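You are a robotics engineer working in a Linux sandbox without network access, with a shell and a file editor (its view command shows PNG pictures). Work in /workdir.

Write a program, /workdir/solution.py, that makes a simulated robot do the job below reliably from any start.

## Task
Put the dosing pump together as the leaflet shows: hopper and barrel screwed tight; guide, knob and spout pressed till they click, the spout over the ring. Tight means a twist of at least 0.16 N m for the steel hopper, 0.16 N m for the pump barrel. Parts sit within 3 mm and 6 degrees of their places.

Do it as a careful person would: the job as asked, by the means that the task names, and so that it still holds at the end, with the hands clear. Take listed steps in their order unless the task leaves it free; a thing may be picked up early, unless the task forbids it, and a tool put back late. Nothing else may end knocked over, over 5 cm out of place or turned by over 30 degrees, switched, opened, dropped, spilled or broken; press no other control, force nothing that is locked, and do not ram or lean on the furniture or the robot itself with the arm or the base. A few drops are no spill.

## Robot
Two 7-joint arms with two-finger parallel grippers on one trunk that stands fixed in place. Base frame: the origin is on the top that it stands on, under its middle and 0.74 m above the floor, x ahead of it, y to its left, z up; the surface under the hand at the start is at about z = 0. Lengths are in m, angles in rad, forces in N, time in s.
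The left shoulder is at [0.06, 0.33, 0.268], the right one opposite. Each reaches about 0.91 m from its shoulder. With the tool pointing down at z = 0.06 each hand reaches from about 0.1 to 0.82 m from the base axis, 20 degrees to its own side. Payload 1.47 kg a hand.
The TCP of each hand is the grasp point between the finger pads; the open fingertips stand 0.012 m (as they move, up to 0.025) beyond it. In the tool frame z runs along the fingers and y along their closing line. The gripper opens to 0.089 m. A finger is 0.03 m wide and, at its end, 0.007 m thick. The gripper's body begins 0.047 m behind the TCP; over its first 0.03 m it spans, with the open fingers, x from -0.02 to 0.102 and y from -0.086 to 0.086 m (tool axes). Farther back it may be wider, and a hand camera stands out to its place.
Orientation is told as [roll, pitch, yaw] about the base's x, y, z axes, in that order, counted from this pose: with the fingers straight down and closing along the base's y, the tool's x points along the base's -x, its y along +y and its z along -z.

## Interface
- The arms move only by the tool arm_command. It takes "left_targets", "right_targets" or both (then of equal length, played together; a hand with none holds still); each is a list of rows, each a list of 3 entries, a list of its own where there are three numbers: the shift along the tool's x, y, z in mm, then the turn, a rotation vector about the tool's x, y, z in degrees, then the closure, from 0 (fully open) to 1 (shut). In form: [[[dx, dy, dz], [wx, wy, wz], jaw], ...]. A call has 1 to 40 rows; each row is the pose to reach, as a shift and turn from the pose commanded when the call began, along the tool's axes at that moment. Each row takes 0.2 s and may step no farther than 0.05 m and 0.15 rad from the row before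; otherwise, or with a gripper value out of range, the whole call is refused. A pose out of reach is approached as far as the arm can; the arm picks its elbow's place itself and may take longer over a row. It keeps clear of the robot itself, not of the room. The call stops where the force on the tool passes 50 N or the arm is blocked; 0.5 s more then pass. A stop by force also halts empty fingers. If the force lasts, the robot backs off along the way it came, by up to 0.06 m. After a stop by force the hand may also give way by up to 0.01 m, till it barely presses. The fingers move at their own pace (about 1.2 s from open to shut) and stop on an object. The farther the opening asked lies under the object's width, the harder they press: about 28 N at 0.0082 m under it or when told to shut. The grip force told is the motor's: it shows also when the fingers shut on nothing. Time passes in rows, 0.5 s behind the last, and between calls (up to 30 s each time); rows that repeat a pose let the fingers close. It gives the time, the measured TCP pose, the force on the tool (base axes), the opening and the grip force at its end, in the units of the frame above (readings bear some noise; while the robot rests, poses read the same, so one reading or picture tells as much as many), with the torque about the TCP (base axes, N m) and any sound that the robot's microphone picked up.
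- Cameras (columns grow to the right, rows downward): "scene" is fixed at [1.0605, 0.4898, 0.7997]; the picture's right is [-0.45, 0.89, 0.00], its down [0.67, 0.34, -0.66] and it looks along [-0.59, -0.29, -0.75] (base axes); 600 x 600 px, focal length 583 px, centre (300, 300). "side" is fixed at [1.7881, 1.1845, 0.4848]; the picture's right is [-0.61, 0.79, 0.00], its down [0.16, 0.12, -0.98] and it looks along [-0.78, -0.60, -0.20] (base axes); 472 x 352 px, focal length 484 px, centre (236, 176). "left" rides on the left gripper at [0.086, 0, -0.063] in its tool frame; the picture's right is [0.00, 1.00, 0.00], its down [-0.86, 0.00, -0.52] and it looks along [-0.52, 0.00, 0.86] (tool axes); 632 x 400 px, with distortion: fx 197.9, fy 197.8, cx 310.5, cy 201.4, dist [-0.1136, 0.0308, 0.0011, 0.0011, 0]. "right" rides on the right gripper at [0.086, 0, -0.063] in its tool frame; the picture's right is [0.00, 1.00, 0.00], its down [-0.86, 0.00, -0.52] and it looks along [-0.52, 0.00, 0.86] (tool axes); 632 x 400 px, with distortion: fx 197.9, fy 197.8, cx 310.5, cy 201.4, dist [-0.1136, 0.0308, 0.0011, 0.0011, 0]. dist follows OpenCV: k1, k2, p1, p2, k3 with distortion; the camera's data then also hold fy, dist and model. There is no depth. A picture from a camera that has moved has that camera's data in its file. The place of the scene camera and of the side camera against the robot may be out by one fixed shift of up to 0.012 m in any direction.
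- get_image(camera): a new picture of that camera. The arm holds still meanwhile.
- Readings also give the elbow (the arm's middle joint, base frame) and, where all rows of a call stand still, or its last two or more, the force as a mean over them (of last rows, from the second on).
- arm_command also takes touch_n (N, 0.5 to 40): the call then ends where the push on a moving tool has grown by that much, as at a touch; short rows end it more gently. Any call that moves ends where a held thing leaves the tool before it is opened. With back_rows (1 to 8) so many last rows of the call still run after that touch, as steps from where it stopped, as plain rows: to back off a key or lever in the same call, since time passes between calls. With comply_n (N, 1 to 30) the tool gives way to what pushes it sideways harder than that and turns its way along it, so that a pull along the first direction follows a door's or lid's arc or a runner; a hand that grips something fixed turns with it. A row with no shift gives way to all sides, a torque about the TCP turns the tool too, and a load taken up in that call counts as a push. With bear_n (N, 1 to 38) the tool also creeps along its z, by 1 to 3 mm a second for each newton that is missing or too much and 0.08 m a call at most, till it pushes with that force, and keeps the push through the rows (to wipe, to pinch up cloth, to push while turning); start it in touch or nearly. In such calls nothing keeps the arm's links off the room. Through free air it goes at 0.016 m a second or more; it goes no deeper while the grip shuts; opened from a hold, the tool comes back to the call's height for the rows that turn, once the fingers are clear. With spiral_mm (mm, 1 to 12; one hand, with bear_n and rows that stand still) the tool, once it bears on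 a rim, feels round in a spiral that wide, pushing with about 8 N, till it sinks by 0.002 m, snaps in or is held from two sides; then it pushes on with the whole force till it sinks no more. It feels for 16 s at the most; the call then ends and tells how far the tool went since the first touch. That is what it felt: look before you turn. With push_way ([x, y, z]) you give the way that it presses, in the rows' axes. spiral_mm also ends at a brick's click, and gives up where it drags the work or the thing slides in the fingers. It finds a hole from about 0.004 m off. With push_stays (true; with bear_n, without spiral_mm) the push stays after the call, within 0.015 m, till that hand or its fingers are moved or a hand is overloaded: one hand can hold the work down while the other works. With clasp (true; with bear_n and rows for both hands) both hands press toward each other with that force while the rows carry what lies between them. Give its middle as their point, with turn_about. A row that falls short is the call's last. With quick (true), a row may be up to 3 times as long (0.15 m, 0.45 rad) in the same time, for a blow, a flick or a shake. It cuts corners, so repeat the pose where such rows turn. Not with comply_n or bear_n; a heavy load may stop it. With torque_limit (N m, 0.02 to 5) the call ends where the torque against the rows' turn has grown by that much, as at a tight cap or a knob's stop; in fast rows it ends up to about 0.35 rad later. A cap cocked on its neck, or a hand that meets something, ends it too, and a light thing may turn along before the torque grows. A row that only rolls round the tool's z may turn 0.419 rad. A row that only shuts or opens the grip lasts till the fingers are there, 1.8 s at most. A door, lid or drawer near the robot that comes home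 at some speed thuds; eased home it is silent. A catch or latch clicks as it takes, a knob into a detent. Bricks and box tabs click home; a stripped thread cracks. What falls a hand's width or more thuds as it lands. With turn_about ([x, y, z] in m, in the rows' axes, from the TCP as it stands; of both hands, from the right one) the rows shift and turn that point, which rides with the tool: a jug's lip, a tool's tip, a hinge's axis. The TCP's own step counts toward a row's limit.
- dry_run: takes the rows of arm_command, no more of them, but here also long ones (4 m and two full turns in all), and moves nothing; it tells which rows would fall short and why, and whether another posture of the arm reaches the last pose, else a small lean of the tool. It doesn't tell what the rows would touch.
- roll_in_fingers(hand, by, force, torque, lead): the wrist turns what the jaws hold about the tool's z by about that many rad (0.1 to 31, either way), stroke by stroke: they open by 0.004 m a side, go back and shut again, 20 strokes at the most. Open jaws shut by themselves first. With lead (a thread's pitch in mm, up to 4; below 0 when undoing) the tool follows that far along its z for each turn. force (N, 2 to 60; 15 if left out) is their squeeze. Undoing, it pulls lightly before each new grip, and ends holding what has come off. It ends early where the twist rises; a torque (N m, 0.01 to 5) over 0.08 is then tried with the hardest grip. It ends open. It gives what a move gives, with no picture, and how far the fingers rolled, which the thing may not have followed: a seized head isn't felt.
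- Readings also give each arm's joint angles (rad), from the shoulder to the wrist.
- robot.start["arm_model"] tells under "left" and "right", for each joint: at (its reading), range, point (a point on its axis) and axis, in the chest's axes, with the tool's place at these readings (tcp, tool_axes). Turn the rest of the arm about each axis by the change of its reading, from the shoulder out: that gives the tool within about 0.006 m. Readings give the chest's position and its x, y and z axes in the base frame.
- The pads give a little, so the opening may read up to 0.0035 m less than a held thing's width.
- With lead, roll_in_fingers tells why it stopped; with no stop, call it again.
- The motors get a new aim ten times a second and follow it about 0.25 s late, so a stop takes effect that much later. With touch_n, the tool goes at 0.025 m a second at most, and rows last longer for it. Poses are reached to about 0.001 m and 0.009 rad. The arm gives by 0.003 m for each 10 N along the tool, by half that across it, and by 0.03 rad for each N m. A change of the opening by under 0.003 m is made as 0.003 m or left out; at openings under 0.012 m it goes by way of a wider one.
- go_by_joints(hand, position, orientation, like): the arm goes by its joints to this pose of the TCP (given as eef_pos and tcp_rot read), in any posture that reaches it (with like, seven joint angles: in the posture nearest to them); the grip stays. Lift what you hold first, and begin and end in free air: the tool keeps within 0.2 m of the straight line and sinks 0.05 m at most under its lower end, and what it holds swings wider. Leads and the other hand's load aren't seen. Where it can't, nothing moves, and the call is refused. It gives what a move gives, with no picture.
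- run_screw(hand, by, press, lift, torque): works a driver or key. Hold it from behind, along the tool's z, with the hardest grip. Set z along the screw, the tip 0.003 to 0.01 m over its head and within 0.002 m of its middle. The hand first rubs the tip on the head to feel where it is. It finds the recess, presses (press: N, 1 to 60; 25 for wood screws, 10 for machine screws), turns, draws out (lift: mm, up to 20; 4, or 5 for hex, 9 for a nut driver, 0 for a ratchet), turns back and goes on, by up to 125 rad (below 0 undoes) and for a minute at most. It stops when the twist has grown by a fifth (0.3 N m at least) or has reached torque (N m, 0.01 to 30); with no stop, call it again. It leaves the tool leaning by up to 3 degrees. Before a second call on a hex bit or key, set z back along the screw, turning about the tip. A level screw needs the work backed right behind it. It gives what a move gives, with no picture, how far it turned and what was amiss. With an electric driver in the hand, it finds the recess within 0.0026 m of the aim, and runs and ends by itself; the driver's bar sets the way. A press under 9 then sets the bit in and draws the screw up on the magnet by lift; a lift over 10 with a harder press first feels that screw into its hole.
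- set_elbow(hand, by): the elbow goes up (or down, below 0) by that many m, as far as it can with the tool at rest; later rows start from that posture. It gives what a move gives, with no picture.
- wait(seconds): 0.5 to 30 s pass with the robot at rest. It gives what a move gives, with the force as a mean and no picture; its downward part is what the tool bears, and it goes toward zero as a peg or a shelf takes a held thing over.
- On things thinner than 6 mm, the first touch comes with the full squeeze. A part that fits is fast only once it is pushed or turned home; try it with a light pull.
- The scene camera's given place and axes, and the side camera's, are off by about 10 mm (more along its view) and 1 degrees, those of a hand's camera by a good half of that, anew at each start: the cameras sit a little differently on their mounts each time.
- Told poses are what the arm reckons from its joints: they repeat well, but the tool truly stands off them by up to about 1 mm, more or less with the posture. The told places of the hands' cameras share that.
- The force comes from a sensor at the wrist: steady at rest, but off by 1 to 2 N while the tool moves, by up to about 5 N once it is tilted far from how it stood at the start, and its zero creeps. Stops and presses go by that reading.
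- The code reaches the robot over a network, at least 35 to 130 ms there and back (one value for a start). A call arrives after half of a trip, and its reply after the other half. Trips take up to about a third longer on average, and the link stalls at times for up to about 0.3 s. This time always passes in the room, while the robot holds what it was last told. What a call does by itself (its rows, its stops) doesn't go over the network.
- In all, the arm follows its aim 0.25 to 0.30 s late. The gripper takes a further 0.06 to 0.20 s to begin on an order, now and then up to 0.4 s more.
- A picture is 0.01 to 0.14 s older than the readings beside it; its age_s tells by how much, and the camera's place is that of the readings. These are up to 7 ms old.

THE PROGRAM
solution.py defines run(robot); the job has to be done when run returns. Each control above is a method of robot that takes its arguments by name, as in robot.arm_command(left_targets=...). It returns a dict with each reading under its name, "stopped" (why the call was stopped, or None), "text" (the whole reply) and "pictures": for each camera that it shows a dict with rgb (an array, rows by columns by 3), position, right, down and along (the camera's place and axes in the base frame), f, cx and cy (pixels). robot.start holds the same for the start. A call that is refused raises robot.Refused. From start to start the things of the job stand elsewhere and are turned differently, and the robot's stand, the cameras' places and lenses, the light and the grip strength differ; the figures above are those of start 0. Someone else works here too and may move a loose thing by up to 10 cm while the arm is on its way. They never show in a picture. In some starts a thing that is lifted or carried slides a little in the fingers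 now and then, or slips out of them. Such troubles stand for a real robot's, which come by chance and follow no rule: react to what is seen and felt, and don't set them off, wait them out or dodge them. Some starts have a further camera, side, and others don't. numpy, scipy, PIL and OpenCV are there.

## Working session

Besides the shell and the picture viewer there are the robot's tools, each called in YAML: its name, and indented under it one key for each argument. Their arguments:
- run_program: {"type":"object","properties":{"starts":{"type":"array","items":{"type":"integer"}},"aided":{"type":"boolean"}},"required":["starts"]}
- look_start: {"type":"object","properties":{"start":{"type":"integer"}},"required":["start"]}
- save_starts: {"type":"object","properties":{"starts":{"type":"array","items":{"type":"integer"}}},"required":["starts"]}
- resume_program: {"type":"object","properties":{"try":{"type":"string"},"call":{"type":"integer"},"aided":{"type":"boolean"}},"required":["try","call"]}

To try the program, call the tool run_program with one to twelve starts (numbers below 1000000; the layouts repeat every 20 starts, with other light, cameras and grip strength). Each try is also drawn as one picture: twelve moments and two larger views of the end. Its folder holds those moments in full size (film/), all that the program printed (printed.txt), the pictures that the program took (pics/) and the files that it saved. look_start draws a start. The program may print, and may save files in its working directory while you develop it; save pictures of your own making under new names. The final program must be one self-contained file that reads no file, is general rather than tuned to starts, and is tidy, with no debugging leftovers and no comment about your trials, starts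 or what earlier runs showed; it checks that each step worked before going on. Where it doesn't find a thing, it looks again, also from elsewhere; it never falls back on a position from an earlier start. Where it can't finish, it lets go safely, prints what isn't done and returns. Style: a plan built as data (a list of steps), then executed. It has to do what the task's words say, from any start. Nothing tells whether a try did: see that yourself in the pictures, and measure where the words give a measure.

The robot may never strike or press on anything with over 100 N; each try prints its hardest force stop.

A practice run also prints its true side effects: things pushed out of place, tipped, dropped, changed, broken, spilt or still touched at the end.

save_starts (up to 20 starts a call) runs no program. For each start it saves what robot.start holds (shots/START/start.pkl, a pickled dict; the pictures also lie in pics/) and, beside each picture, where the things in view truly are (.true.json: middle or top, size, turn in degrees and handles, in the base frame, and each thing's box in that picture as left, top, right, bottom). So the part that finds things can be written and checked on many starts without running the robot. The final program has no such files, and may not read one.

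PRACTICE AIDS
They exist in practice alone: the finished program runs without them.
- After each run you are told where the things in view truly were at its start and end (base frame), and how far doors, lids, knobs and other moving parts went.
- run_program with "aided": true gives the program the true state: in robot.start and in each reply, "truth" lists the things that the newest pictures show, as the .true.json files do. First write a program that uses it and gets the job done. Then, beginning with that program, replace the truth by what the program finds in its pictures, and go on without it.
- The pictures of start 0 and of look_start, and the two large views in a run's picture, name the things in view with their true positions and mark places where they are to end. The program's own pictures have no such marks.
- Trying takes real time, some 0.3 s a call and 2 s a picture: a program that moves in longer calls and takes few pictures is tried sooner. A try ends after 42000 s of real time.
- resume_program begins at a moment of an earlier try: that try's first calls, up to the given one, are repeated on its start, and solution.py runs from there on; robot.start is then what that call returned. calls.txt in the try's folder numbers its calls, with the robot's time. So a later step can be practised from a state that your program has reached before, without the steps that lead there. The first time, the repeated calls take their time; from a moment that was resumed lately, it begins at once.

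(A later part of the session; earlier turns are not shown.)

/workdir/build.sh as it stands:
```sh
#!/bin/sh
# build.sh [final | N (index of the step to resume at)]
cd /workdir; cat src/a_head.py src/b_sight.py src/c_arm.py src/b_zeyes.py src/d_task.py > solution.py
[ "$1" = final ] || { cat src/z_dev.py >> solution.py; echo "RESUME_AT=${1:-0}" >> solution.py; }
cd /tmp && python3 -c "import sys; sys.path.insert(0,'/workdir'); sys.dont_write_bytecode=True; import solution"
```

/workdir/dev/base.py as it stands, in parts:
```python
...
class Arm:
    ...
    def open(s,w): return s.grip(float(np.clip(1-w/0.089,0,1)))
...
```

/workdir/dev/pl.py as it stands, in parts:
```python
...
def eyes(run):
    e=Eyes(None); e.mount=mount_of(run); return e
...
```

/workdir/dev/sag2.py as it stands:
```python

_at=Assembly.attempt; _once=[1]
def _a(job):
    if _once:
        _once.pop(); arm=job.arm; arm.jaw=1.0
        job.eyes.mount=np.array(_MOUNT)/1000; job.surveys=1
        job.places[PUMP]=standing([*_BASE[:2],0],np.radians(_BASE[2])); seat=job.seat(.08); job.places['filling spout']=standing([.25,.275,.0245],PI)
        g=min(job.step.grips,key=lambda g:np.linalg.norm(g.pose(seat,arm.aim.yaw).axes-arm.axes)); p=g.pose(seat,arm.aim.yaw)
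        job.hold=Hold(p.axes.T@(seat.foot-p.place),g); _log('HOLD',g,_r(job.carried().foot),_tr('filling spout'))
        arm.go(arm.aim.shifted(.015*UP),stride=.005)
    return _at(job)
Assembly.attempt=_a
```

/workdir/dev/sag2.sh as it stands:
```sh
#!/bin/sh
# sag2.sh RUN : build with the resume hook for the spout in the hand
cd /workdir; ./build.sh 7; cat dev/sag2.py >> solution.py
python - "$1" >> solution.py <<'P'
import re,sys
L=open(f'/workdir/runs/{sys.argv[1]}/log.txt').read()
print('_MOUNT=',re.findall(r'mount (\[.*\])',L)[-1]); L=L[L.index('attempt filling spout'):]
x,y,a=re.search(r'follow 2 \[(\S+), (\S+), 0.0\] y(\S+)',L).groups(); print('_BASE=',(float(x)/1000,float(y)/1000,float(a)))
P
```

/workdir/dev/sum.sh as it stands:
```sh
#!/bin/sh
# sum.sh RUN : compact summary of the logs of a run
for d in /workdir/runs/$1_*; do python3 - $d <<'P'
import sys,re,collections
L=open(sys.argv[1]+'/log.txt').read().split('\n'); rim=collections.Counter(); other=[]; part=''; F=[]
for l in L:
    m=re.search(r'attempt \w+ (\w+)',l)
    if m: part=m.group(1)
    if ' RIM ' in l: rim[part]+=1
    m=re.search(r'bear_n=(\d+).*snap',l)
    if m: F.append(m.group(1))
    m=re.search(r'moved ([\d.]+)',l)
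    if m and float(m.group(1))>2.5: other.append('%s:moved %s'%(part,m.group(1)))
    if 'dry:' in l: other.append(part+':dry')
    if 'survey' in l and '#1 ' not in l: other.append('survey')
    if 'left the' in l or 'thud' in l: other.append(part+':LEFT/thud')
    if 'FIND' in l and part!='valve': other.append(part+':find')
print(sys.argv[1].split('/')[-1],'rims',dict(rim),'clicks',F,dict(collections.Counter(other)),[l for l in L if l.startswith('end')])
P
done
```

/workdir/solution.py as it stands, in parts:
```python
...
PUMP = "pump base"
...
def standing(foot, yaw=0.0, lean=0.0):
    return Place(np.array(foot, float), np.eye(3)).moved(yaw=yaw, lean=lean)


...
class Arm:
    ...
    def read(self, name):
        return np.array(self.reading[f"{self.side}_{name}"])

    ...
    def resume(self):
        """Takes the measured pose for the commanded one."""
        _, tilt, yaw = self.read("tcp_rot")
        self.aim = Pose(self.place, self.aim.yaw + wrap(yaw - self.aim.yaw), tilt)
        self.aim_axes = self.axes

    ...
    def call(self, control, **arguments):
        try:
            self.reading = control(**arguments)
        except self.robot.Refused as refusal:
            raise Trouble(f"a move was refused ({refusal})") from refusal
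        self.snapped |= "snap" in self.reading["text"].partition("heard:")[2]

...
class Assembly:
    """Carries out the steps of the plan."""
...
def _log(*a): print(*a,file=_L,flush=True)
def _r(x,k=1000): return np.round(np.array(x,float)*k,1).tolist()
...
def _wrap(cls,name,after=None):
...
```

run_program:
  starts: [102,103,104,105,106,107,108,110,111,112]
  aided: true

```text
start 102: the program ran to its end; ended at 714 s after 398 calls; force stops 0; side effects: none; picture: runs/069_start102/film.png
truly, at the start (base frame, m): dosing pump base middle [0.506, 0.285, 0.045], turned 144.0 degrees; inlet valve middle [0.712, 0.292, 0.018], turned -178.0 degrees; pump piston middle [0.325, 0.17, 0.056], turned 180.0 degrees; hopper lid middle [0.793, 0.281, 0.018], turned -178.0 degrees; steel hopper middle [0.792, 0.175, 0.053], turned -178.0 degrees; pump barrel middle [0.245, 0.17, 0.042], turned 180.0 degrees; rod guide middle [0.327, 0.235, 0.012], turned 180.0 degrees; piston knob middle [0.327, 0.302, 0.016], turned 180.0 degrees; filling spout middle [0.25, 0.298, 0.052], turned -180.0 degrees; dosing pump leaflet middle [0.414, -0.06, 0.133], turned 174.0 degrees; washed pump tray middle [0.285, 0.23, 0.02], turned 180.0 degrees
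truly, at the end (base frame, m): dosing pump base middle [0.506, 0.285, 0.045], turned 144.0 degrees; inlet valve middle [0.545, 0.232, 0.092], turned 177.0 degrees; pump piston middle [0.488, 0.274, 0.13], turned -5.0 degrees; hopper lid middle [0.544, 0.233, 0.183], turned 175.0 degrees; steel hopper middle [0.545, 0.233, 0.127], turned -170.0 degrees; pump barrel middle [0.488, 0.274, 0.116], turned 14.0 degrees; rod guide middle [0.488, 0.274, 0.152], turned 18.0 degrees; piston knob middle [0.488, 0.274, 0.186], turned -75.0 degrees; filling spout middle [0.454, 0.326, 0.091], turned 146.0 degrees; washed pump tray middle [0.285, 0.23, 0.02], turned 180.0 degrees; dosing pump leaflet middle [0.414, -0.06, 0.133], turned 174.0 degrees

start 103: the program ran to its end; ended at 671 s after 375 calls; force stops 1, the hardest at 58 N; side effects: none; picture: runs/069_start103/film.png
truly, at the start (base frame, m): dosing pump base middle [0.539, 0.261, 0.045], turned 80.0 degrees; inlet valve middle [0.732, 0.305, 0.018], turned 168.0 degrees; pump piston middle [0.325, 0.17, 0.056], turned 180.0 degrees; hopper lid middle [0.807, 0.274, 0.018], turned 168.0 degrees; steel hopper middle [0.78, 0.172, 0.053], turned 168.0 degrees; pump barrel middle [0.245, 0.17, 0.042], turned 180.0 degrees; rod guide middle [0.327, 0.235, 0.012], turned 180.0 degrees; piston knob middle [0.327, 0.302, 0.016], turned 180.0 degrees; filling spout middle [0.25, 0.298, 0.052], turned 180.0 degrees; dosing pump leaflet middle [0.616, -0.08, 0.133], turned 170.0 degrees; washed pump tray middle [0.285, 0.23, 0.02], turned 180.0 degrees
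truly, at the end (base frame, m): dosing pump base middle [0.536, 0.262, 0.045], turned 81.0 degrees; inlet valve middle [0.508, 0.204, 0.092], turned 155.0 degrees; pump piston middle [0.518, 0.273, 0.13], turned -68.0 degrees; hopper lid middle [0.507, 0.204, 0.183], turned 165.0 degrees; steel hopper middle [0.507, 0.204, 0.127], turned 178.0 degrees; pump barrel middle [0.518, 0.273, 0.116], turned -49.0 degrees; rod guide middle [0.518, 0.273, 0.152], turned -45.0 degrees; piston knob middle [0.518, 0.273, 0.186], turned -93.0 degrees; filling spout middle [0.549, 0.327, 0.091], turned 81.0 degrees; washed pump tray middle [0.285, 0.23, 0.02], turned -180.0 degrees; washed hopper tray middle [0.762, 0.232, 0.006], turned 168.0 degrees

start 104: the program ran to its end; ended at 695 s after 373 calls; force stops 0; side effects: none; picture: runs/069_start104/film.png
truly, at the start (base frame, m): dosing pump base middle [0.516, 0.222, 0.045], turned 114.0 degrees; inlet valve middle [0.736, 0.317, 0.018], turned 175.0 degrees; pump piston middle [0.325, 0.17, 0.056], turned 180.0 degrees; hopper lid middle [0.815, 0.295, 0.018], turned 175.0 degrees; steel hopper middle [0.801, 0.191, 0.053], turned 175.0 degrees; pump barrel middle [0.245, 0.17, 0.042], turned 180.0 degrees; rod guide middle [0.327, 0.235, 0.012], turned 180.0 degrees; piston knob middle [0.327, 0.302, 0.016], turned 180.0 degrees; filling spout middle [0.25, 0.298, 0.052], turned -180.0 degrees; dosing pump leaflet middle [0.45, -0.075, 0.133], turned -172.0 degrees; washed pump tray middle [0.285, 0.23, 0.02], turned 180.0 degrees
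truly, at the end (base frame, m): dosing pump base middle [0.516, 0.222, 0.045], turned 114.0 degrees; inlet valve middle [0.524, 0.157, 0.092], turned 150.0 degrees; pump piston middle [0.495, 0.221, 0.13], turned -33.0 degrees; hopper lid middle [0.523, 0.157, 0.183], turned 157.0 degrees; steel hopper middle [0.523, 0.157, 0.127], turned 173.0 degrees; pump barrel middle [0.494, 0.221, 0.116], turned -15.0 degrees; rod guide middle [0.494, 0.221, 0.152], turned -15.0 degrees; piston knob middle [0.495, 0.221, 0.186], turned -81.0 degrees; filling spout middle [0.491, 0.284, 0.091], turned 116.0 degrees; washed pump tray middle [0.285, 0.23, 0.02], turned -180.0 degrees; dosing pump leaflet middle [0.45, -0.075, 0.133], turned -172.0 degrees

start 105: the program ran to its end; ended at 656 s after 368 calls; force stops 0; side effects: none; picture: runs/069_start105/film.png
truly, at the start (base frame, m): dosing pump base middle [0.503, 0.235, 0.045], turned -111.0 degrees; inlet valve middle [0.738, 0.29, 0.018], turned -179.0 degrees; pump piston middle [0.329, 0.157, 0.056], turned -177.0 degrees; hopper lid middle [0.818, 0.277, 0.018], turned -179.0 degrees; steel hopper middle [0.815, 0.172, 0.053], turned -179.0 degrees; pump barrel middle [0.249, 0.153, 0.042], turned -177.0 degrees; rod guide middle [0.328, 0.222, 0.012], turned -177.0 degrees; piston knob middle [0.325, 0.289, 0.016], turned -177.0 degrees; filling spout middle [0.248, 0.281, 0.052], turned -177.0 degrees; dosing pump leaflet middle [0.473, -0.084, 0.133], turned 178.0 degrees; washed pump tray middle [0.286, 0.215, 0.02], turned -177.0 degrees
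truly, at the end (base frame, m): dosing pump base middle [0.503, 0.235, 0.045], turned -111.0 degrees; inlet valve middle [0.544, 0.285, 0.092], turned 65.0 degrees; pump piston middle [0.52, 0.22, 0.13], turned 103.0 degrees; hopper lid middle [0.544, 0.286, 0.183], turned -180.0 degrees; steel hopper middle [0.544, 0.286, 0.127], turned -163.0 degrees; pump barrel middle [0.519, 0.22, 0.116], turned 124.0 degrees; rod guide middle [0.519, 0.22, 0.152], turned 117.0 degrees; piston knob middle [0.52, 0.22, 0.186], turned 80.0 degrees; filling spout middle [0.477, 0.174, 0.091], turned -110.0 degrees; washed pump tray middle [0.286, 0.215, 0.02], turned -177.0 degrees; dosing pump leaflet middle [0.473, -0.084, 0.133], turned 178.0 degrees; washed hopper tray middle [0.784, 0.226, 0.006], turned -179.0 degrees

start 106: the program ran to its end; ended at 719 s after 406 calls; force stops 0; side effects: none; picture: runs/069_start106/film.png
truly, at the start (base frame, m): dosing pump base middle [0.561, 0.224, 0.045], turned -102.0 degrees; inlet valve middle [0.694, 0.313, 0.018], turned -179.0 degrees; pump piston middle [0.334, 0.162, 0.056], turned -172.0 degrees; hopper lid middle [0.774, 0.3, 0.018], turned -179.0 degrees; steel hopper middle [0.771, 0.195, 0.053], turned -179.0 degrees; pump barrel middle [0.254, 0.151, 0.042], turned -172.0 degrees; rod guide middle [0.326, 0.227, 0.012], turned -172.0 degrees; piston knob middle [0.317, 0.293, 0.016], turned -172.0 degrees; filling spout middle [0.241, 0.278, 0.052], turned -172.0 degrees; dosing pump leaflet middle [0.464, -0.112, 0.133], turned -176.0 degrees; washed pump tray middle [0.286, 0.216, 0.02], turned -172.0 degrees
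truly, at the end (base frame, m): dosing pump base middle [0.562, 0.224, 0.045], turned -102.0 degrees; inlet valve middle [0.594, 0.281, 0.092], turned 178.0 degrees; pump piston middle [0.58, 0.212, 0.13], turned 118.0 degrees; hopper lid middle [0.594, 0.281, 0.183], turned 178.0 degrees; steel hopper middle [0.594, 0.28, 0.127], turned -162.0 degrees; pump barrel middle [0.579, 0.212, 0.116], turned 137.0 degrees; rod guide middle [0.579, 0.212, 0.152], turned 130.0 degrees; piston knob middle [0.58, 0.212, 0.186], turned 94.0 degrees; filling spout middle [0.545, 0.16, 0.091], turned -102.0 degrees; dosing pump leaflet middle [0.464, -0.112, 0.133], turned -176.0 degrees; washed pump tray middle [0.286, 0.216, 0.02], turned -172.0 degrees; washed hopper tray middle [0.74, 0.249, 0.006], turned -179.0 degrees

start 107: the program ran to its end; ended at 659 s after 377 calls; force stops 0; side effects: none; picture: runs/069_start107/film.png
truly, at the start (base frame, m): dosing pump base middle [0.561, 0.207, 0.045], turned 116.0 degrees; inlet valve middle [0.744, 0.318, 0.018], turned 174.0 degrees; pump piston middle [0.332, 0.168, 0.056], turned 179.0 degrees; hopper lid middle [0.823, 0.295, 0.018], turned 174.0 degrees; steel hopper middle [0.807, 0.191, 0.053], turned 174.0 degrees; pump barrel middle [0.252, 0.169, 0.042], turned 179.0 degrees; rod guide middle [0.335, 0.233, 0.012], turned 179.0 degrees; piston knob middle [0.335, 0.3, 0.016], turned 179.0 degrees; filling spout middle [0.258, 0.297, 0.052], turned 179.0 degrees; dosing pump leaflet middle [0.4, -0.063, 0.133], turned 173.0 degrees; washed pump tray middle [0.293, 0.228, 0.02], turned 179.0 degrees
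truly, at the end (base frame, m): dosing pump base middle [0.561, 0.207, 0.045], turned 116.0 degrees; inlet valve middle [0.569, 0.142, 0.092], turned 149.0 degrees; pump piston middle [0.539, 0.206, 0.13], turned -30.0 degrees; hopper lid middle [0.57, 0.143, 0.183], turned 154.0 degrees; steel hopper middle [0.57, 0.143, 0.127], turned 173.0 degrees; pump barrel middle [0.539, 0.206, 0.116], turned -11.0 degrees; rod guide middle [0.539, 0.206, 0.152], turned -11.0 degrees; piston knob middle [0.539, 0.206, 0.186], turned -56.0 degrees; filling spout middle [0.534, 0.268, 0.091], turned 117.0 degrees; washed pump tray middle [0.293, 0.228, 0.02], turned 179.0 degrees; dosing pump leaflet middle [0.4, -0.063, 0.133], turned 173.0 degrees; washed hopper tray middle [0.783, 0.249, 0.006], turned 174.0 degrees

start 108: the program ran to its end; ended at 825 s after 489 calls; force stops 0; side effects: none; picture: runs/069_start108/film.png
truly, at the start (base frame, m): dosing pump base middle [0.449, 0.204, 0.045], turned 4.0 degrees; inlet valve middle [0.622, 0.295, 0.018], turned -165.0 degrees; pump piston middle [0.275, 0.17, 0.056], turned 180.0 degrees; hopper lid middle [0.704, 0.301, 0.018], turned -165.0 degrees; steel hopper middle [0.725, 0.198, 0.053], turned -165.0 degrees; pump barrel middle [0.195, 0.17, 0.042], turned 180.0 degrees; rod guide middle [0.277, 0.235, 0.012], turned 180.0 degrees; piston knob middle [0.277, 0.302, 0.016], turned 180.0 degrees; filling spout middle [0.2, 0.298, 0.052], turned 180.0 degrees; washed pump tray middle [0.235, 0.23, 0.02], turned 180.0 degrees; dosing pump leaflet middle [0.564, -0.095, 0.133], turned 175.0 degrees
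truly, at the end (base frame, m): dosing pump base middle [0.448, 0.204, 0.045], turned 5.0 degrees; inlet valve middle [0.384, 0.219, 0.092], turned 178.0 degrees; pump piston middle [0.455, 0.225, 0.13], turned -138.0 degrees; hopper lid middle [0.384, 0.219, 0.183], turned -177.0 degrees; steel hopper middle [0.385, 0.219, 0.127], turned -163.0 degrees; pump barrel middle [0.455, 0.225, 0.116], turned -3.0 degrees; rod guide middle [0.455, 0.225, 0.152], turned -117.0 degrees; piston knob middle [0.455, 0.225, 0.186], turned -42.0 degrees; filling spout middle [0.514, 0.207, 0.091], turned 4.0 degrees; washed hopper tray middle [0.682, 0.243, 0.006], turned -165.0 degrees; washed pump tray middle [0.235, 0.23, 0.02], turned 180.0 degrees; dosing pump leaflet middle [0.564, -0.095, 0.133], turned 175.0 degrees

start 110: the program ran to its end; ended at 750 s after 447 calls; force stops 0; side effects: none; picture: runs/069_start110/film.png
truly, at the start (base frame, m): dosing pump base middle [0.515, 0.254, 0.045], turned 64.0 degrees; inlet valve middle [0.745, 0.34, 0.018], turned 177.0 degrees; pump piston middle [0.332, 0.156, 0.056], turned -176.0 degrees; hopper lid middle [0.824, 0.32, 0.018], turned 177.0 degrees; steel hopper middle [0.812, 0.215, 0.053], turned 177.0 degrees; pump barrel middle [0.252, 0.15, 0.042], turned -176.0 degrees; rod guide middle [0.329, 0.221, 0.012], turned -176.0 degrees; piston knob middle [0.324, 0.288, 0.016], turned -176.0 degrees; filling spout middle [0.248, 0.279, 0.052], turned -176.0 degrees; dosing pump leaflet middle [0.555, -0.049, 0.133], turned -177.0 degrees; washed pump tray middle [0.288, 0.213, 0.02], turned -176.0 degrees
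truly, at the end (base frame, m): dosing pump base middle [0.515, 0.255, 0.045], turned 64.0 degrees; inlet valve middle [0.469, 0.208, 0.092], turned 157.0 degrees; pump piston middle [0.501, 0.271, 0.13], turned -81.0 degrees; hopper lid middle [0.47, 0.208, 0.183], turned 157.0 degrees; steel hopper middle [0.469, 0.208, 0.127], turned 178.0 degrees; pump barrel middle [0.5, 0.271, 0.116], turned -59.0 degrees; rod guide middle [0.5, 0.271, 0.152], turned -68.0 degrees; piston knob middle [0.501, 0.271, 0.186], turned -105.0 degrees; filling spout middle [0.546, 0.312, 0.091], turned 63.0 degrees; washed pump tray middle [0.288, 0.213, 0.02], turned -176.0 degrees; washed hopper tray middle [0.786, 0.272, 0.006], turned 177.0 degrees; dosing pump leaflet middle [0.555, -0.049, 0.133], turned -177.0 degrees

start 111: the program ran to its end; ended at 634 s after 377 calls; force stops 0; side effects: none; picture: runs/069_start111/film.png
truly, at the start (base frame, m): dosing pump base middle [0.549, 0.169, 0.045], turned -69.0 degrees; inlet valve middle [0.718, 0.289, 0.018], turned -176.0 degrees; pump piston middle [0.33, 0.164, 0.056], turned -175.0 degrees; hopper lid middle [0.799, 0.279, 0.018], turned -176.0 degrees; steel hopper middle [0.8, 0.174, 0.053], turned -176.0 degrees; pump barrel middle [0.25, 0.157, 0.042], turned -175.0 degrees; rod guide middle [0.326, 0.229, 0.012], turned -175.0 degrees; piston knob middle [0.32, 0.296, 0.016], turned -175.0 degrees; filling spout middle [0.244, 0.286, 0.052], turned -175.0 degrees; dosing pump leaflet middle [0.583, -0.084, 0.133], turned 176.0 degrees; washed pump tray middle [0.285, 0.221, 0.02], turned -175.0 degrees
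truly, at the end (base frame, m): dosing pump base middle [0.549, 0.169, 0.045], turned -69.0 degrees; inlet valve middle [0.545, 0.234, 0.092], turned 180.0 degrees; pump piston middle [0.571, 0.169, 0.13], turned 147.0 degrees; hopper lid middle [0.545, 0.234, 0.183], turned 176.0 degrees; steel hopper middle [0.545, 0.234, 0.127], turned -168.0 degrees; pump barrel middle [0.57, 0.169, 0.116], turned 169.0 degrees; rod guide middle [0.57, 0.169, 0.152], turned 159.0 degrees; piston knob middle [0.571, 0.169, 0.186], turned 125.0 degrees; filling spout middle [0.57, 0.107, 0.091], turned -69.0 degrees; dosing pump leaflet middle [0.583, -0.084, 0.133], turned 176.0 degrees; washed hopper tray middle [0.767, 0.227, 0.006], turned -176.0 degrees; washed pump tray middle [0.284, 0.221, 0.02], turned -175.0 degrees

start 112: the program ran to its end; ended at 675 s after 382 calls; force stops 0; side effects: none; picture: runs/069_start112/film.png
truly, at the start (base frame, m): dosing pump base middle [0.492, 0.211, 0.045], turned -53.0 degrees; inlet valve middle [0.724, 0.326, 0.018], turned 180.0 degrees; pump piston middle [0.325, 0.17, 0.056], turned 180.0 degrees; hopper lid middle [0.803, 0.31, 0.018], turned 180.0 degrees; steel hopper middle [0.798, 0.205, 0.053], turned 180.0 degrees; pump barrel middle [0.245, 0.17, 0.042], turned 180.0 degrees; rod guide middle [0.327, 0.235, 0.012], turned 180.0 degrees; piston knob middle [0.327, 0.302, 0.016], turned 180.0 degrees; filling spout middle [0.25, 0.298, 0.052], turned -180.0 degrees; dosing pump leaflet middle [0.591, -0.095, 0.133], turned -169.0 degrees; washed pump tray middle [0.285, 0.23, 0.02], turned 180.0 degrees
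truly, at the end (base frame, m): dosing pump base middle [0.492, 0.211, 0.045], turned -53.0 degrees; inlet valve middle [0.472, 0.272, 0.092], turned 173.0 degrees; pump piston middle [0.513, 0.216, 0.13], turned 159.0 degrees; hopper lid middle [0.471, 0.272, 0.183], turned 173.0 degrees; steel hopper middle [0.471, 0.273, 0.127], turned -169.0 degrees; pump barrel middle [0.513, 0.216, 0.116], turned 175.0 degrees; rod guide middle [0.513, 0.216, 0.152], turned -180.0 degrees; piston knob middle [0.513, 0.216, 0.186], turned 111.0 degrees; filling spout middle [0.529, 0.156, 0.091], turned -54.0 degrees; dosing pump leaflet middle [0.591, -0.095, 0.133], turned -169.0 degrees; washed pump tray middle [0.285, 0.23, 0.02], turned -180.0 degrees; washed hopper tray middle [0.768, 0.261, 0.006], turned 180.0 degrees
```

```bash
cd /workdir; dev/sum.sh 069; ls runs/069_start103; grep -n -B8 -A6 "F \[[^]]*\].*passed\|push_on\|force on the tool pas" runs/069_start103/log.txt | cut -c1-190 | head -40; grep -n "bear_n\|snap" runs/069_start103/log.txt | cut -c1-190
```

```text
069_start102 rims {'spout': 5} clicks ['38', '31', '18'] {'survey': 1, 'spout:moved 2.9': 1} ['end calls 398 t 713.5 cpu 86']
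069_start103 rims {} clicks ['25', '31', '10'] {'survey': 1, 'hopper:find': 1, 'lid:find': 2, 'lid:moved 60.7': 1, 'lid:moved 16.7': 1, 'barrel:find': 1, 'piston:find': 1, 'spout:moved 4.7': 1} ['end calls 375 t 671.0 cpu 89']
069_start104 rims {} clicks ['18', '38', '18'] {'survey': 1, 'hopper:find': 1, 'barrel:find': 1, 'piston:find': 3, 'guide:find': 1, 'spout:find': 1} ['end calls 373 t 695.1 cpu 98']
069_start105 rims {} clicks ['18', '31', '18'] {'survey': 1, 'valve:moved 87.9': 1} ['end calls 368 t 655.5 cpu 82']
069_start106 rims {'guide': 4, 'knob': 1, 'spout': 1} clicks ['25', '31', '31'] {'survey': 1, 'hopper:find': 1, 'piston:find': 2, 'spout:find': 2} ['end calls 406 t 719.2 cpu 103']
069_start107 rims {} clicks ['25', '25', '25'] {'survey': 1, 'hopper:find': 1} ['end calls 377 t 658.5 cpu 82']
069_start108 rims {'valve': 2, 'lid': 2, 'barrel': 1, 'knob': 1, 'spout': 14} clicks ['25', '25', '18'] {'survey': 1, 'hopper:find': 1, 'lid:find': 2, 'lid:moved 43.3': 1, 'lid:moved 23.8': 1, 'spout:find': 5} ['end calls 489 t 824.7 cpu 117']
069_start110 rims {'hopper': 2, 'piston': 2, 'guide': 2, 'knob': 5} clicks ['18', '31', '18'] {'survey': 1, 'hopper:find': 1, 'lid:find': 2, 'lid:moved 57.2': 1, 'lid:moved 21.8': 1} ['end calls 447 t 750.5 cpu 88']
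069_start111 rims {'valve': 2} clicks ['18', '31', '25'] {'survey': 1} ['end calls 377 t 633.7 cpu 81']
069_start112 rims {'lid': 2, 'guide': 2} clicks ['18', '25', '10'] {'survey': 1, 'piston:find': 1} ['end calls 382 t 675.4 cpu 86']
calls.txt
film
film.png
log.txt
pics
printed.txt
solution.py
239:   #281 t532 bear_n=10 comply=2 p [521.1, 272.8, 186.1] rot [0.0, 0.0, -1.75] F [-0.9, -0.2, 10.2] Tz -0.02 w17.3   
240:   #282 t534 bear_n=18 comply=2 p [521.1, 272.7, 186.0] rot [0.0, 0.0, -1.75] F [-0.1, -0.2, 16.7] Tz -0.02 w17.3   
241:   #283 t536 bear_n=25 comply=2 p [520.8, 272.7, 185.1] rot [0.0, 0.0, -1.75] F [-1.0, -0.3, 24.2] Tz -0.02 w17.3   ['heard: snap']
276:   #319 t590 bear_n=10 comply=2 p [521.3, 272.1, 223.9] rot [0.01, 0.0, -1.75] F [-0.6, -0.1, 9.8] Tz -0.02 w0.0   
277:   #320 t592 bear_n=18 comply=2 p [521.5, 272.3, 223.6] rot [0.0, 0.0, -1.74] F [-1.4, -0.4, 18.2] Tz -0.01 w0.0   
278:   #321 t593 bear_n=25 comply=2 p [521.2, 272.0, 223.5] rot [0.01, 0.0, -1.74] F [-2.2, 0.6, 25.3] Tz -0.02 w0.0   
279:   #322 t595 bear_n=31 comply=2 p [520.1, 272.5, 222.6] rot [0.01, 0.0, -1.74] F [-0.9, -0.8, 30.5] Tz -0.02 w0.0   ['heard: snap']
313:   #368 t662 bear_n=10 comply=2 p [513.1, 334.7, 123.1] rot [0.01, 0.59, 2.96] F [-25.3, 2.6, 33.5] Tz 0.02 w6.5   ['heard: snap']
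```

```bash
cd /workdir && sed -n 296,325p runs/069_start103/log.txt | cut -c1-220; echo; sed -n '/attempt filling spout/,$p' runs/069_start108/log.txt | grep -v "touch_=3" | cut -c1-170; grep -h "bear_n=10.*snap" runs/*/log.txt | cut -c1-150
```

```text
    weight 0.70 TRUE [249.0, 298.0] y180.0 t2 z[54.0, 110.0]
#337 carry 
     follow 1 [537.9, 261.3, 0.0] y79.4 share 0.62
    spot pump base pic 54 moved 0.6 TRUE [539.0, 261.0] y79.0 t0 z[0.0, 90.0]
     follow 1 [538.0, 261.8, 0.0] y79.7 share 0.57
     follow 2 [538.0, 261.7, 0.0] y79.6 share 0.57
    spot pump base pic 55 moved 0.6 TRUE [539.0, 261.0] y79.0 t0 z[0.0, 90.0]
#348 lower 
   #350 t637 touch_=3 p [519.6, 334.1, 117.7] rot [-0.0, 0.54, 2.81] F [1.6, -0.2, -2.0] Tz -0.04 w18.7 foot [530.0, 330.6, 71.7]  
   #351 t639 touch_=3 p [520.0, 333.8, 110.3] rot [-0.0, 0.54, 2.81] F [1.0, -0.2, -0.5] Tz -0.01 w18.7 foot [530.4, 330.3, 64.3] w 5 (left hand): the force on the too 
    DOWN filling spout [530.4, 330.3, 64.3] seat [530.3, 330.2, 65.0] TRUE [553.0, 325.0] y80.0 t1 z[65.0, 120.0] [-1.73, -0.63, 0.0]
#353 press 
#353 inspect 
     follow 1 [537.9, 261.5, 0.0] y79.3 share 0.63
    spot pump base pic 56 moved 0.5 TRUE [539.0, 261.0] y79.0 t0 z[0.0, 90.0]
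     swing -0.1 share 0.41 TRUE [554.0, 325.0] y79.0 t2 z[63.0, 120.0]
   #367 t660 touch_=4 p [517.9, 332.5, 125.8] rot [0.0, 0.58, 2.96] F [1.5, 0.2, -1.0] Tz -0.01 w6.5  w 3 (left hand): the force on the too 
   #368 t662 bear_n=10 comply=2 p [513.1, 334.7, 123.1] rot [0.01, 0.59, 2.96] F [-25.3, 2.6, 33.5] Tz 0.02 w6.5   ['heard: snap']
   #369 t663 touch_=2 p [512.9, 334.7, 123.1] rot [0.01, 0.59, 2.97] F [-0.5, 0.2, 1.5] Tz 0.04 w6.5  w 2 (left hand): the force on the too ['stops so far: 1, the hardest at 58 N']
#372 inspect 
     follow 1 [535.7, 262.7, 0.0] y81.1 share 0.64
    spot pump base pic 57 moved 4.7 TRUE [536.0, 262.0] y81.0 t0 z[0.0, 90.0]
     swing 0.5 share 0.45 TRUE [549.0, 327.0] y81.0 t0 z[64.0, 118.0]
PRINT filling spout: done
#374 withdraw 
end calls 375 t 671.0 cpu 89

#354 attempt filling spout
    grip tilt -0.62 -1.72 world -0.62 w19 rest 0.00 swivel -1.28
    elbow [-0.04, 0.45, 0.52] [0.89, -0.72, 0.17, 2.91, -0.3, 1.43, -0.63]
     follow 1 [200.0, 274.1, 24.5] y179.6 share 0.59
    spot filling spout pic 56 moved 1.9 TRUE [200.0, 298.0] y180.0 t1 z[24.0, 80.0]
     follow 1 [199.7, 274.0, 24.5] y-179.9 share 0.59
     follow 2 [199.8, 274.0, 24.5] y179.7 share 0.58
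    spot filling spout pic 57 moved 0.4 TRUE [200.0, 298.0] y180.0 t1 z[24.0, 80.0]
#360 take 
   #366 t628 touch_=6 p [197.7, 262.6, 69.7] rot [0.0, -0.62, 1.41] F [-1.6, -0.6, -1.1] Tz -0.09 w40.0   
    weight 0.00 TRUE [199.0, 298.0] y-180.0 t2 z[54.0, 110.0]
#368 carry 
     follow 1 [448.3, 204.7, 0.0] y4.5 share 0.58
    spot pump base pic 58 moved 1.1 TRUE [448.0, 204.0] y5.0 t0 z[0.0, 90.0]
     follow 1 [448.2, 204.6, 0.0] y4.5 share 0.40
     FIND [357.5, 48.1, -0.0] y-54.0 lean 0 share 0.19
     follow 2 [448.2, 204.6, 0.0] y4.5 share 0.52
    spot pump base pic 59 moved 0.1 TRUE [448.0, 204.0] y5.0 t0 z[0.0, 90.0]
#379 lower 
    RIM filling spout [513.5, 228.9, 77.9] seat [512.4, 229.7, 65.0] TRUE [514.0, 204.0] y5.0 t2 z[77.0, 133.0] [-0.16, 0.79, 1.01]
     follow 1 [447.7, 203.6, 0.0] y4.5 share 0.41
     FIND [386.4, 121.4, 0.0] y50.5 lean 0 share 0.17
     follow 3 [448.2, 204.5, 0.0] y4.4 share 0.49
    spot pump base pic 60 moved 0.2 TRUE [448.0, 204.0] y5.0 t0 z[0.0, 90.0]
    RIM filling spout [512.3, 229.6, 78.0] seat [512.4, 229.6, 65.0] TRUE [514.0, 205.0] y4.0 t2 z[77.0, 133.0] [-0.16, 0.79, 1.02]
    RIM filling spout [512.6, 228.8, 78.0] seat [512.4, 229.6, 65.0] TRUE [514.0, 204.0] y4.0 t2 z[77.0, 133.0] [-0.16, 0.78, 1.03]
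    RIM filling spout [511.7, 229.7, 78.0] seat [512.4, 229.6, 65.0] TRUE [513.0, 204.0] y5.0 t2 z[76.0, 133.0] [-0.16, 0.78, 1.01]
    SWUNG TRUE [513.0, 204.0] y5.0 t2 z[87.0, 143.0]
    RIM filling spout [512.0, 230.0, 77.7] seat [512.4, 229.6, 65.0] TRUE [513.0, 205.0] y5.0 t2 z[77.0, 133.0] [-0.15, 0.78, 1.02]
     follow 1 [449.0, 205.5, 0.0] y5.0 share 0.37
     FIND [381.6, 114.6, 0.0] y50.8 lean 0 share 0.19
     follow 3 [448.3, 204.6, 0.0] y4.5 share 0.48
    spot pump base pic 61 moved 0.2 TRUE [448.0, 204.0] y5.0 t0 z[0.0, 90.0]
    RIM filling spout [511.8, 230.6, 77.8] seat [512.5, 229.7, 65.0] TRUE [513.0, 205.0] y5.0 t2 z[77.0, 133.0] [-0.15, 0.78, 1.02]
    RIM filling spout [512.8, 228.9, 78.0] seat [512.5, 229.7, 65.0] TRUE [514.0, 204.0] y5.0 t2 z[77.0, 133.0] [-0.15, 0.78, 1.02]
    RIM filling spout [511.6, 229.6, 78.0] seat [512.5, 229.7, 65.0] TRUE [513.0, 204.0] y5.0 t2 z[77.0, 133.0] [-0.15, 0.78, 1.03]
    RIM filling spout [512.3, 229.6, 77.9] seat [512.5, 229.7, 65.0] TRUE [514.0, 204.0] y5.0 t2 z[77.0, 133.0] [-0.15, 0.78, 1.02]
     follow 1 [448.0, 203.6, 0.0] y4.3 share 0.41
     FIND [284.1, 42.7, 0.0] y-120.0 lean 0 share 0.21
     follow 3 [448.3, 204.5, 0.0] y4.5 share 0.49
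    spot pump base pic 62 moved 0.1 TRUE [448.0, 204.0] y5.0 t0 z[0.0, 90.0]
    RIM filling spout [512.8, 231.1, 76.8] seat [512.5, 229.6, 65.0] TRUE [514.0, 206.0] y5.0 t2 z[76.0, 132.0] [-0.15, 0.78, 1.02]
    RIM filling spout [512.9, 231.9, 74.7] seat [512.5, 229.6, 65.0] TRUE [514.0, 207.0] y5.0 t2 z[74.0, 130.0] [-0.15, 0.78, 1.01]
    RIM filling spout [511.0, 232.7, 77.6] seat [512.5, 229.6, 65.0] TRUE [513.0, 207.0] y4.0 t1 z[77.0, 133.0] [-0.15, 0.78, 1.03]
    SWUNG TRUE [513.0, 207.0] y5.0 t2 z[87.0, 143.0]
    RIM filling spout [512.5, 230.3, 77.2] seat [512.5, 229.6, 65.0] TRUE [514.0, 205.0] y5.0 t2 z[76.0, 132.0] [-0.14, 0.78, 1.02]
     follow 1 [448.8, 205.5, 0.0] y5.0 share 0.36
     FIND [278.5, 39.4, 0.0] y-118.2 lean 0 share 0.20
     follow 3 [448.2, 204.5, 0.0] y4.5 share 0.48
    spot pump base pic 63 moved 0.0 TRUE [448.0, 204.0] y5.0 t0 z[0.0, 90.0]
    RIM filling spout [512.3, 230.7, 76.7] seat [512.5, 229.6, 65.0] TRUE [514.0, 205.0] y5.0 t2 z[76.0, 132.0] [-0.14, 0.78, 1.02]
    DOWN filling spout [513.1, 231.4, 65.1] seat [512.5, 229.6, 65.0] TRUE [515.0, 206.0] y5.0 t2 z[64.0, 120.0] [-0.13, 0.79, 1.0]
#465 press 
#465 inspect 
     follow 1 [448.2, 204.7, 0.0] y4.5 share 0.58
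    spot pump base pic 64 moved 0.3 TRUE [448.0, 204.0] y5.0 t0 z[0.0, 90.0]
     swing 2.3 share 0.52 TRUE [515.0, 206.0] y6.0 t3 z[63.0, 120.0]
   #480 t813 touch_=4 p [512.2, 243.3, 126.8] rot [0.0, 0.58, 1.65] F [1.8, 1.0, 2.7] Tz -0.14 w6.5  w 3 (left hand): the force on the too 
   #481 t815 bear_n=10 comply=2 p [512.6, 243.5, 126.5] rot [-0.0, 0.59, 1.65] F [-0.1, 1.2, 9.7] Tz -0.16 w6.5   
   #482 t816 bear_n=18 comply=2 p [511.8, 244.6, 124.7] rot [-0.0, 0.6, 1.64] F [-0.1, 1.9, 15.9] Tz -0.19 w6.5   ['heard: snap']
   #483 t817 touch_=2 p [511.7, 244.6, 124.7] rot [-0.0, 0.6, 1.64] F [4.4, 1.2, 2.0] Tz -0.12 w6.5  w 2 (left hand): the force on the too 
#486 inspect 
     follow 1 [448.0, 204.9, 0.0] y4.9 share 0.60
    spot pump base pic 65 moved 0.8 TRUE [448.0, 204.0] y5.0 t0 z[0.0, 90.0]
     swing -1.3 share 0.51 TRUE [514.0, 207.0] y4.0 t0 z[64.0, 118.0]
PRINT filling spout: done
#488 withdraw 
end calls 489 t 824.7 cpu 117
   #383 t629 bear_n=10 comply=2 p [508.7, 133.6, 125.1] rot [-0.0, -0.59, 2.91] F [-0.8, 1.2, 8.9] Tz 0.02 w6.3   ['heard: snap']
   #353 t631 bear_n=10 comply=2 p [573.5, 223.5, 125.3] rot [-0.01, 0.59, 1.79] F [-2.5, 1.3, 9.6] Tz -0.05 w6.5   ['heard: snap']
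   #367 t642 bear_n=10 comply=2 p [432.2, 294.2, 125.1] rot [0.0, 0.6, -2.18] F [-3.6, -1.0, 11.0] Tz 0.13 w6.3   ['heard: snap']
   #448 t798 bear_n=10 comply=2 p [526.9, 238.9, 124.8] rot [0.0, 0.6, 3.07] F [-1.1, 1.4, 8.5] Tz 0.16 w6.2   ['heard: snap']
   #389 t700 bear_n=10 comply=2 p [516.8, 331.7, 124.5] rot [-0.01, 0.6, 2.96] F [-0.8, 1.7, 10.4] Tz 0.01 w6.4   ['heard: snap']
   #44 t674 bear_n=10 comply=2 p [525.6, 239.7, 124.2] rot [-0.0, 0.6, 3.06] F [-0.2, 0.1, 10.8] Tz 0.02 w6.4   ['heard: snap']
   #368 t662 bear_n=10 comply=2 p [513.1, 334.7, 123.1] rot [0.01, 0.59, 2.96] F [-25.3, 2.6, 33.5] Tz 0.02 w6.5   ['heard: snap']
   #375 t666 bear_n=10 comply=2 p [559.3, 178.4, 125.2] rot [0.0, -0.59, -2.5] F [-1.5, 2.5, 9.3] Tz -0.12 w6.3   ['heard: snap']
```

```bash
cd /workdir && sed -n 350,356p runs/069_start103/calls.txt; dev/sag2.sh 069_start103 && python3 - <<'P'
s=open('/workdir/solution.py').read()
i=s.index('_at=Assembly.attempt; _once=[1]'); j=s.index('_MOUNT=',i)
s=s[:i]+'''
def _J(t,arm): _log('JOINTS',t,np.round(arm.read('joint angles'),2).tolist(),'elbow',_r(arm.read('elbow')),'p',_r(arm.place))
_wrap(Arm,'command',lambda s,o,rows,**k:_J('#%d'%_S['n'],s))
_at=Assembly.attempt; _once=[1]
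def _a(job):
    if _once:
        _once.pop(); arm=job.arm
        job.eyes.mount=np.array(_MOUNT)/1000; job.surveys=1
        job.places[PUMP]=standing([*_BASE[:2],0],np.radians(_BASE[2])); job.seated=job.felt=True
        _J('start',arm)
    return _at(job)
Assembly.attempt=_a
_gos=Assembly.go_over_seat
def _g(job,grips):
    arm=job.arm; _J('before',arm); arm.call(arm.robot.set_elbow,hand='left',by=-.05); _J('lowered',arm); _log(arm.reading['text'][:200]); arm.resume()
    return _gos(job,grips)
Assembly.go_over_seat=_g
'''+s[j:]
open('/workdir/solution.py','w').write(s)
P
```

```text
350 637.4 s arm_command
351 639.2 s arm_command
352 640.4 s arm_command
353 641.6 s arm_command
354 644.3 s arm_command
355 644.4 s get_image
356 645.0 s dry_run
```

resume_program:
  try: "069_start103"
  call: 353
  aided: true

```text
start 103: the program ran to its end; ended at 671 s after 22 calls; force stops 0; side effects: none; picture: runs/070_start103/film.png
truly, at the start (base frame, m): dosing pump base middle [0.539, 0.261, 0.045], turned 80.0 degrees; inlet valve middle [0.732, 0.305, 0.018], turned 168.0 degrees; pump piston middle [0.325, 0.17, 0.056], turned 180.0 degrees; hopper lid middle [0.807, 0.274, 0.018], turned 168.0 degrees; steel hopper middle [0.78, 0.172, 0.053], turned 168.0 degrees; pump barrel middle [0.245, 0.17, 0.042], turned 180.0 degrees; rod guide middle [0.327, 0.235, 0.012], turned 180.0 degrees; piston knob middle [0.327, 0.302, 0.016], turned 180.0 degrees; filling spout middle [0.25, 0.298, 0.052], turned 180.0 degrees; dosing pump leaflet middle [0.616, -0.08, 0.133], turned 170.0 degrees; washed pump tray middle [0.285, 0.23, 0.02], turned 180.0 degrees
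truly, at the end (base frame, m): dosing pump base middle [0.539, 0.261, 0.045], turned 79.0 degrees; inlet valve middle [0.508, 0.203, 0.092], turned 153.0 degrees; pump piston middle [0.521, 0.272, 0.13], turned -70.0 degrees; hopper lid middle [0.507, 0.203, 0.183], turned 164.0 degrees; steel hopper middle [0.508, 0.203, 0.127], turned 176.0 degrees; pump barrel middle [0.52, 0.272, 0.116], turned -51.0 degrees; rod guide middle [0.52, 0.272, 0.152], turned -47.0 degrees; piston knob middle [0.521, 0.272, 0.186], turned -95.0 degrees; filling spout middle [0.553, 0.325, 0.091], turned 79.0 degrees; washed pump tray middle [0.285, 0.23, 0.02], turned -180.0 degrees; washed hopper tray middle [0.762, 0.232, 0.006], turned 168.0 degrees
```

```bash
cd /workdir && d=$(ls -d runs/*_start103 | tail -1); echo $d; grep -v "follow\|spot" $d/log.txt | cut -c1-170
```

```text
runs/070_start103
JOINTS #1 [0.76, -0.74, -0.52, 1.88, -0.36, 1.91, -2.9] elbow [-41.0, -461.2, 514.8] p [329.8, -399.6, 450.4]
JOINTS #2 [0.8, -0.76, -0.53, 1.88, -0.38, 1.92, -2.88] elbow [-38.0, -470.1, 512.1] p [329.5, -400.7, 450.1]
JOINTS start [1.14, -0.43, -1.31, 2.61, -0.66, 0.22, 0.04] elbow [60.1, 450.9, 539.8] p [520.0, 334.2, 160.3]
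#2 attempt filling spout
#2 press 
#2 inspect 
JOINTS #3 [1.18, -0.48, -1.06, 2.18, -0.44, 1.24, -0.01] elbow [60.1, 450.9, 539.8] p [472.9, 350.0, 249.6]
     swing 0.5 share 0.45 TRUE [554.0, 325.0] y79.0 t2 z[63.0, 120.0]
JOINTS before [1.18, -0.48, -1.06, 2.18, -0.44, 1.24, -0.01] elbow [60.1, 450.9, 539.8] p [472.9, 350.0, 249.6]
JOINTS lowered [1.43, -0.76, -1.17, 2.15, -0.7, 1.4, 0.2] elbow [81.0, 522.0, 493.9] p [472.9, 349.9, 249.5]
clock: 647.8
left_eef_pos: [0.4729, 0.3499, 0.2495]
left_tcp_rot: [0.0, 0.005, 2.81]
left_contact_force: [0.3, 0.0, -0.7]
left_wrist_torque: [-0.01, 0.04, -0.02]
left_grip_width: 0.0288
left_finger_fo
JOINTS #7 [1.21, -0.72, -1.33, 2.57, -1.29, 0.49, 0.66] elbow [43.1, 520.9, 496.0] p [516.6, 332.4, 176.6]
JOINTS #8 [1.21, -0.73, -1.33, 2.57, -1.29, 0.48, 0.66] elbow [42.9, 522.0, 495.0] p [516.7, 332.2, 176.6]
JOINTS #9 [1.29, -0.66, -1.47, 2.57, -1.42, 0.38, 0.78] elbow [62.0, 513.1, 502.8] p [516.6, 333.1, 147.1]
JOINTS #10 [1.3, -0.66, -1.47, 2.57, -1.42, 0.38, 0.78] elbow [62.9, 512.9, 503.0] p [517.3, 331.9, 146.9]
JOINTS #11 [1.38, -0.62, -1.59, 2.55, -1.53, 0.33, 0.88] elbow [79.0, 509.1, 504.9] p [517.3, 332.2, 126.8]
JOINTS #12 [1.38, -0.62, -1.58, 2.55, -1.53, 0.33, 0.88] elbow [79.1, 508.0, 506.1] p [517.2, 332.4, 126.7]
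JOINTS #13 [1.38, -0.62, -1.58, 2.56, -1.54, 0.32, 0.87] elbow [77.9, 509.1, 504.9] p [516.8, 332.3, 126.8]
   #14 t660 touch_=4 p [517.1, 332.1, 126.5] rot [-0.0, 0.58, 2.96] F [1.3, 0.4, -0.2] Tz -0.03 w6.5  w 3 (left hand): the force on the too 
JOINTS #14 [1.38, -0.62, -1.58, 2.56, -1.53, 0.33, 0.87] elbow [78.8, 508.9, 505.0] p [517.1, 332.1, 126.5]
   #15 t662 bear_n=10 comply=2 p [516.9, 332.8, 124.1] rot [-0.0, 0.6, 2.96] F [-3.2, 2.4, 9.9] Tz 0.03 w6.5   ['heard: snap']
JOINTS #15 [1.39, -0.62, -1.61, 2.55, -1.61, 0.3, 0.94] elbow [81.0, 508.0, 505.0] p [516.9, 332.8, 124.1]
   #16 t663 touch_=2 p [516.6, 333.0, 124.3] rot [-0.0, 0.59, 2.96] F [-0.7, 1.4, -0.5] Tz 0.02 w6.5  w 2 (left hand): the force on the too 
JOINTS #16 [1.39, -0.61, -1.61, 2.56, -1.59, 0.3, 0.92] elbow [80.0, 506.9, 506.1] p [516.6, 333.0, 124.3]
JOINTS #17 [1.39, -0.62, -1.6, 2.55, -1.56, 0.31, 0.9] elbow [80.9, 508.0, 505.8] p [517.3, 332.3, 124.4]
JOINTS #18 [1.2, -0.7, -1.34, 2.58, -1.3, 0.44, 0.68] elbow [44.0, 514.9, 501.0] p [516.4, 332.0, 173.8]
JOINTS #19 [1.21, -0.7, -1.34, 2.58, -1.3, 0.44, 0.68] elbow [44.0, 514.9, 501.0] p [516.6, 332.0, 173.6]
#19 inspect 
JOINTS #20 [1.4, -0.69, -1.15, 2.16, -0.64, 1.36, 0.31] elbow [77.9, 505.1, 507.8] p [471.3, 340.4, 249.7]
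     swing 0.4 share 0.45 TRUE [553.0, 325.0] y79.0 t0 z[64.0, 118.0]
PRINT filling spout: done
#21 withdraw 
JOINTS #22 [1.38, -0.67, -1.09, 2.08, -0.59, 1.44, 0.3] elbow [75.2, 499.0, 512.9] p [470.7, 340.0, 284.5]
end calls 22 t 671.1 cpu 2
```

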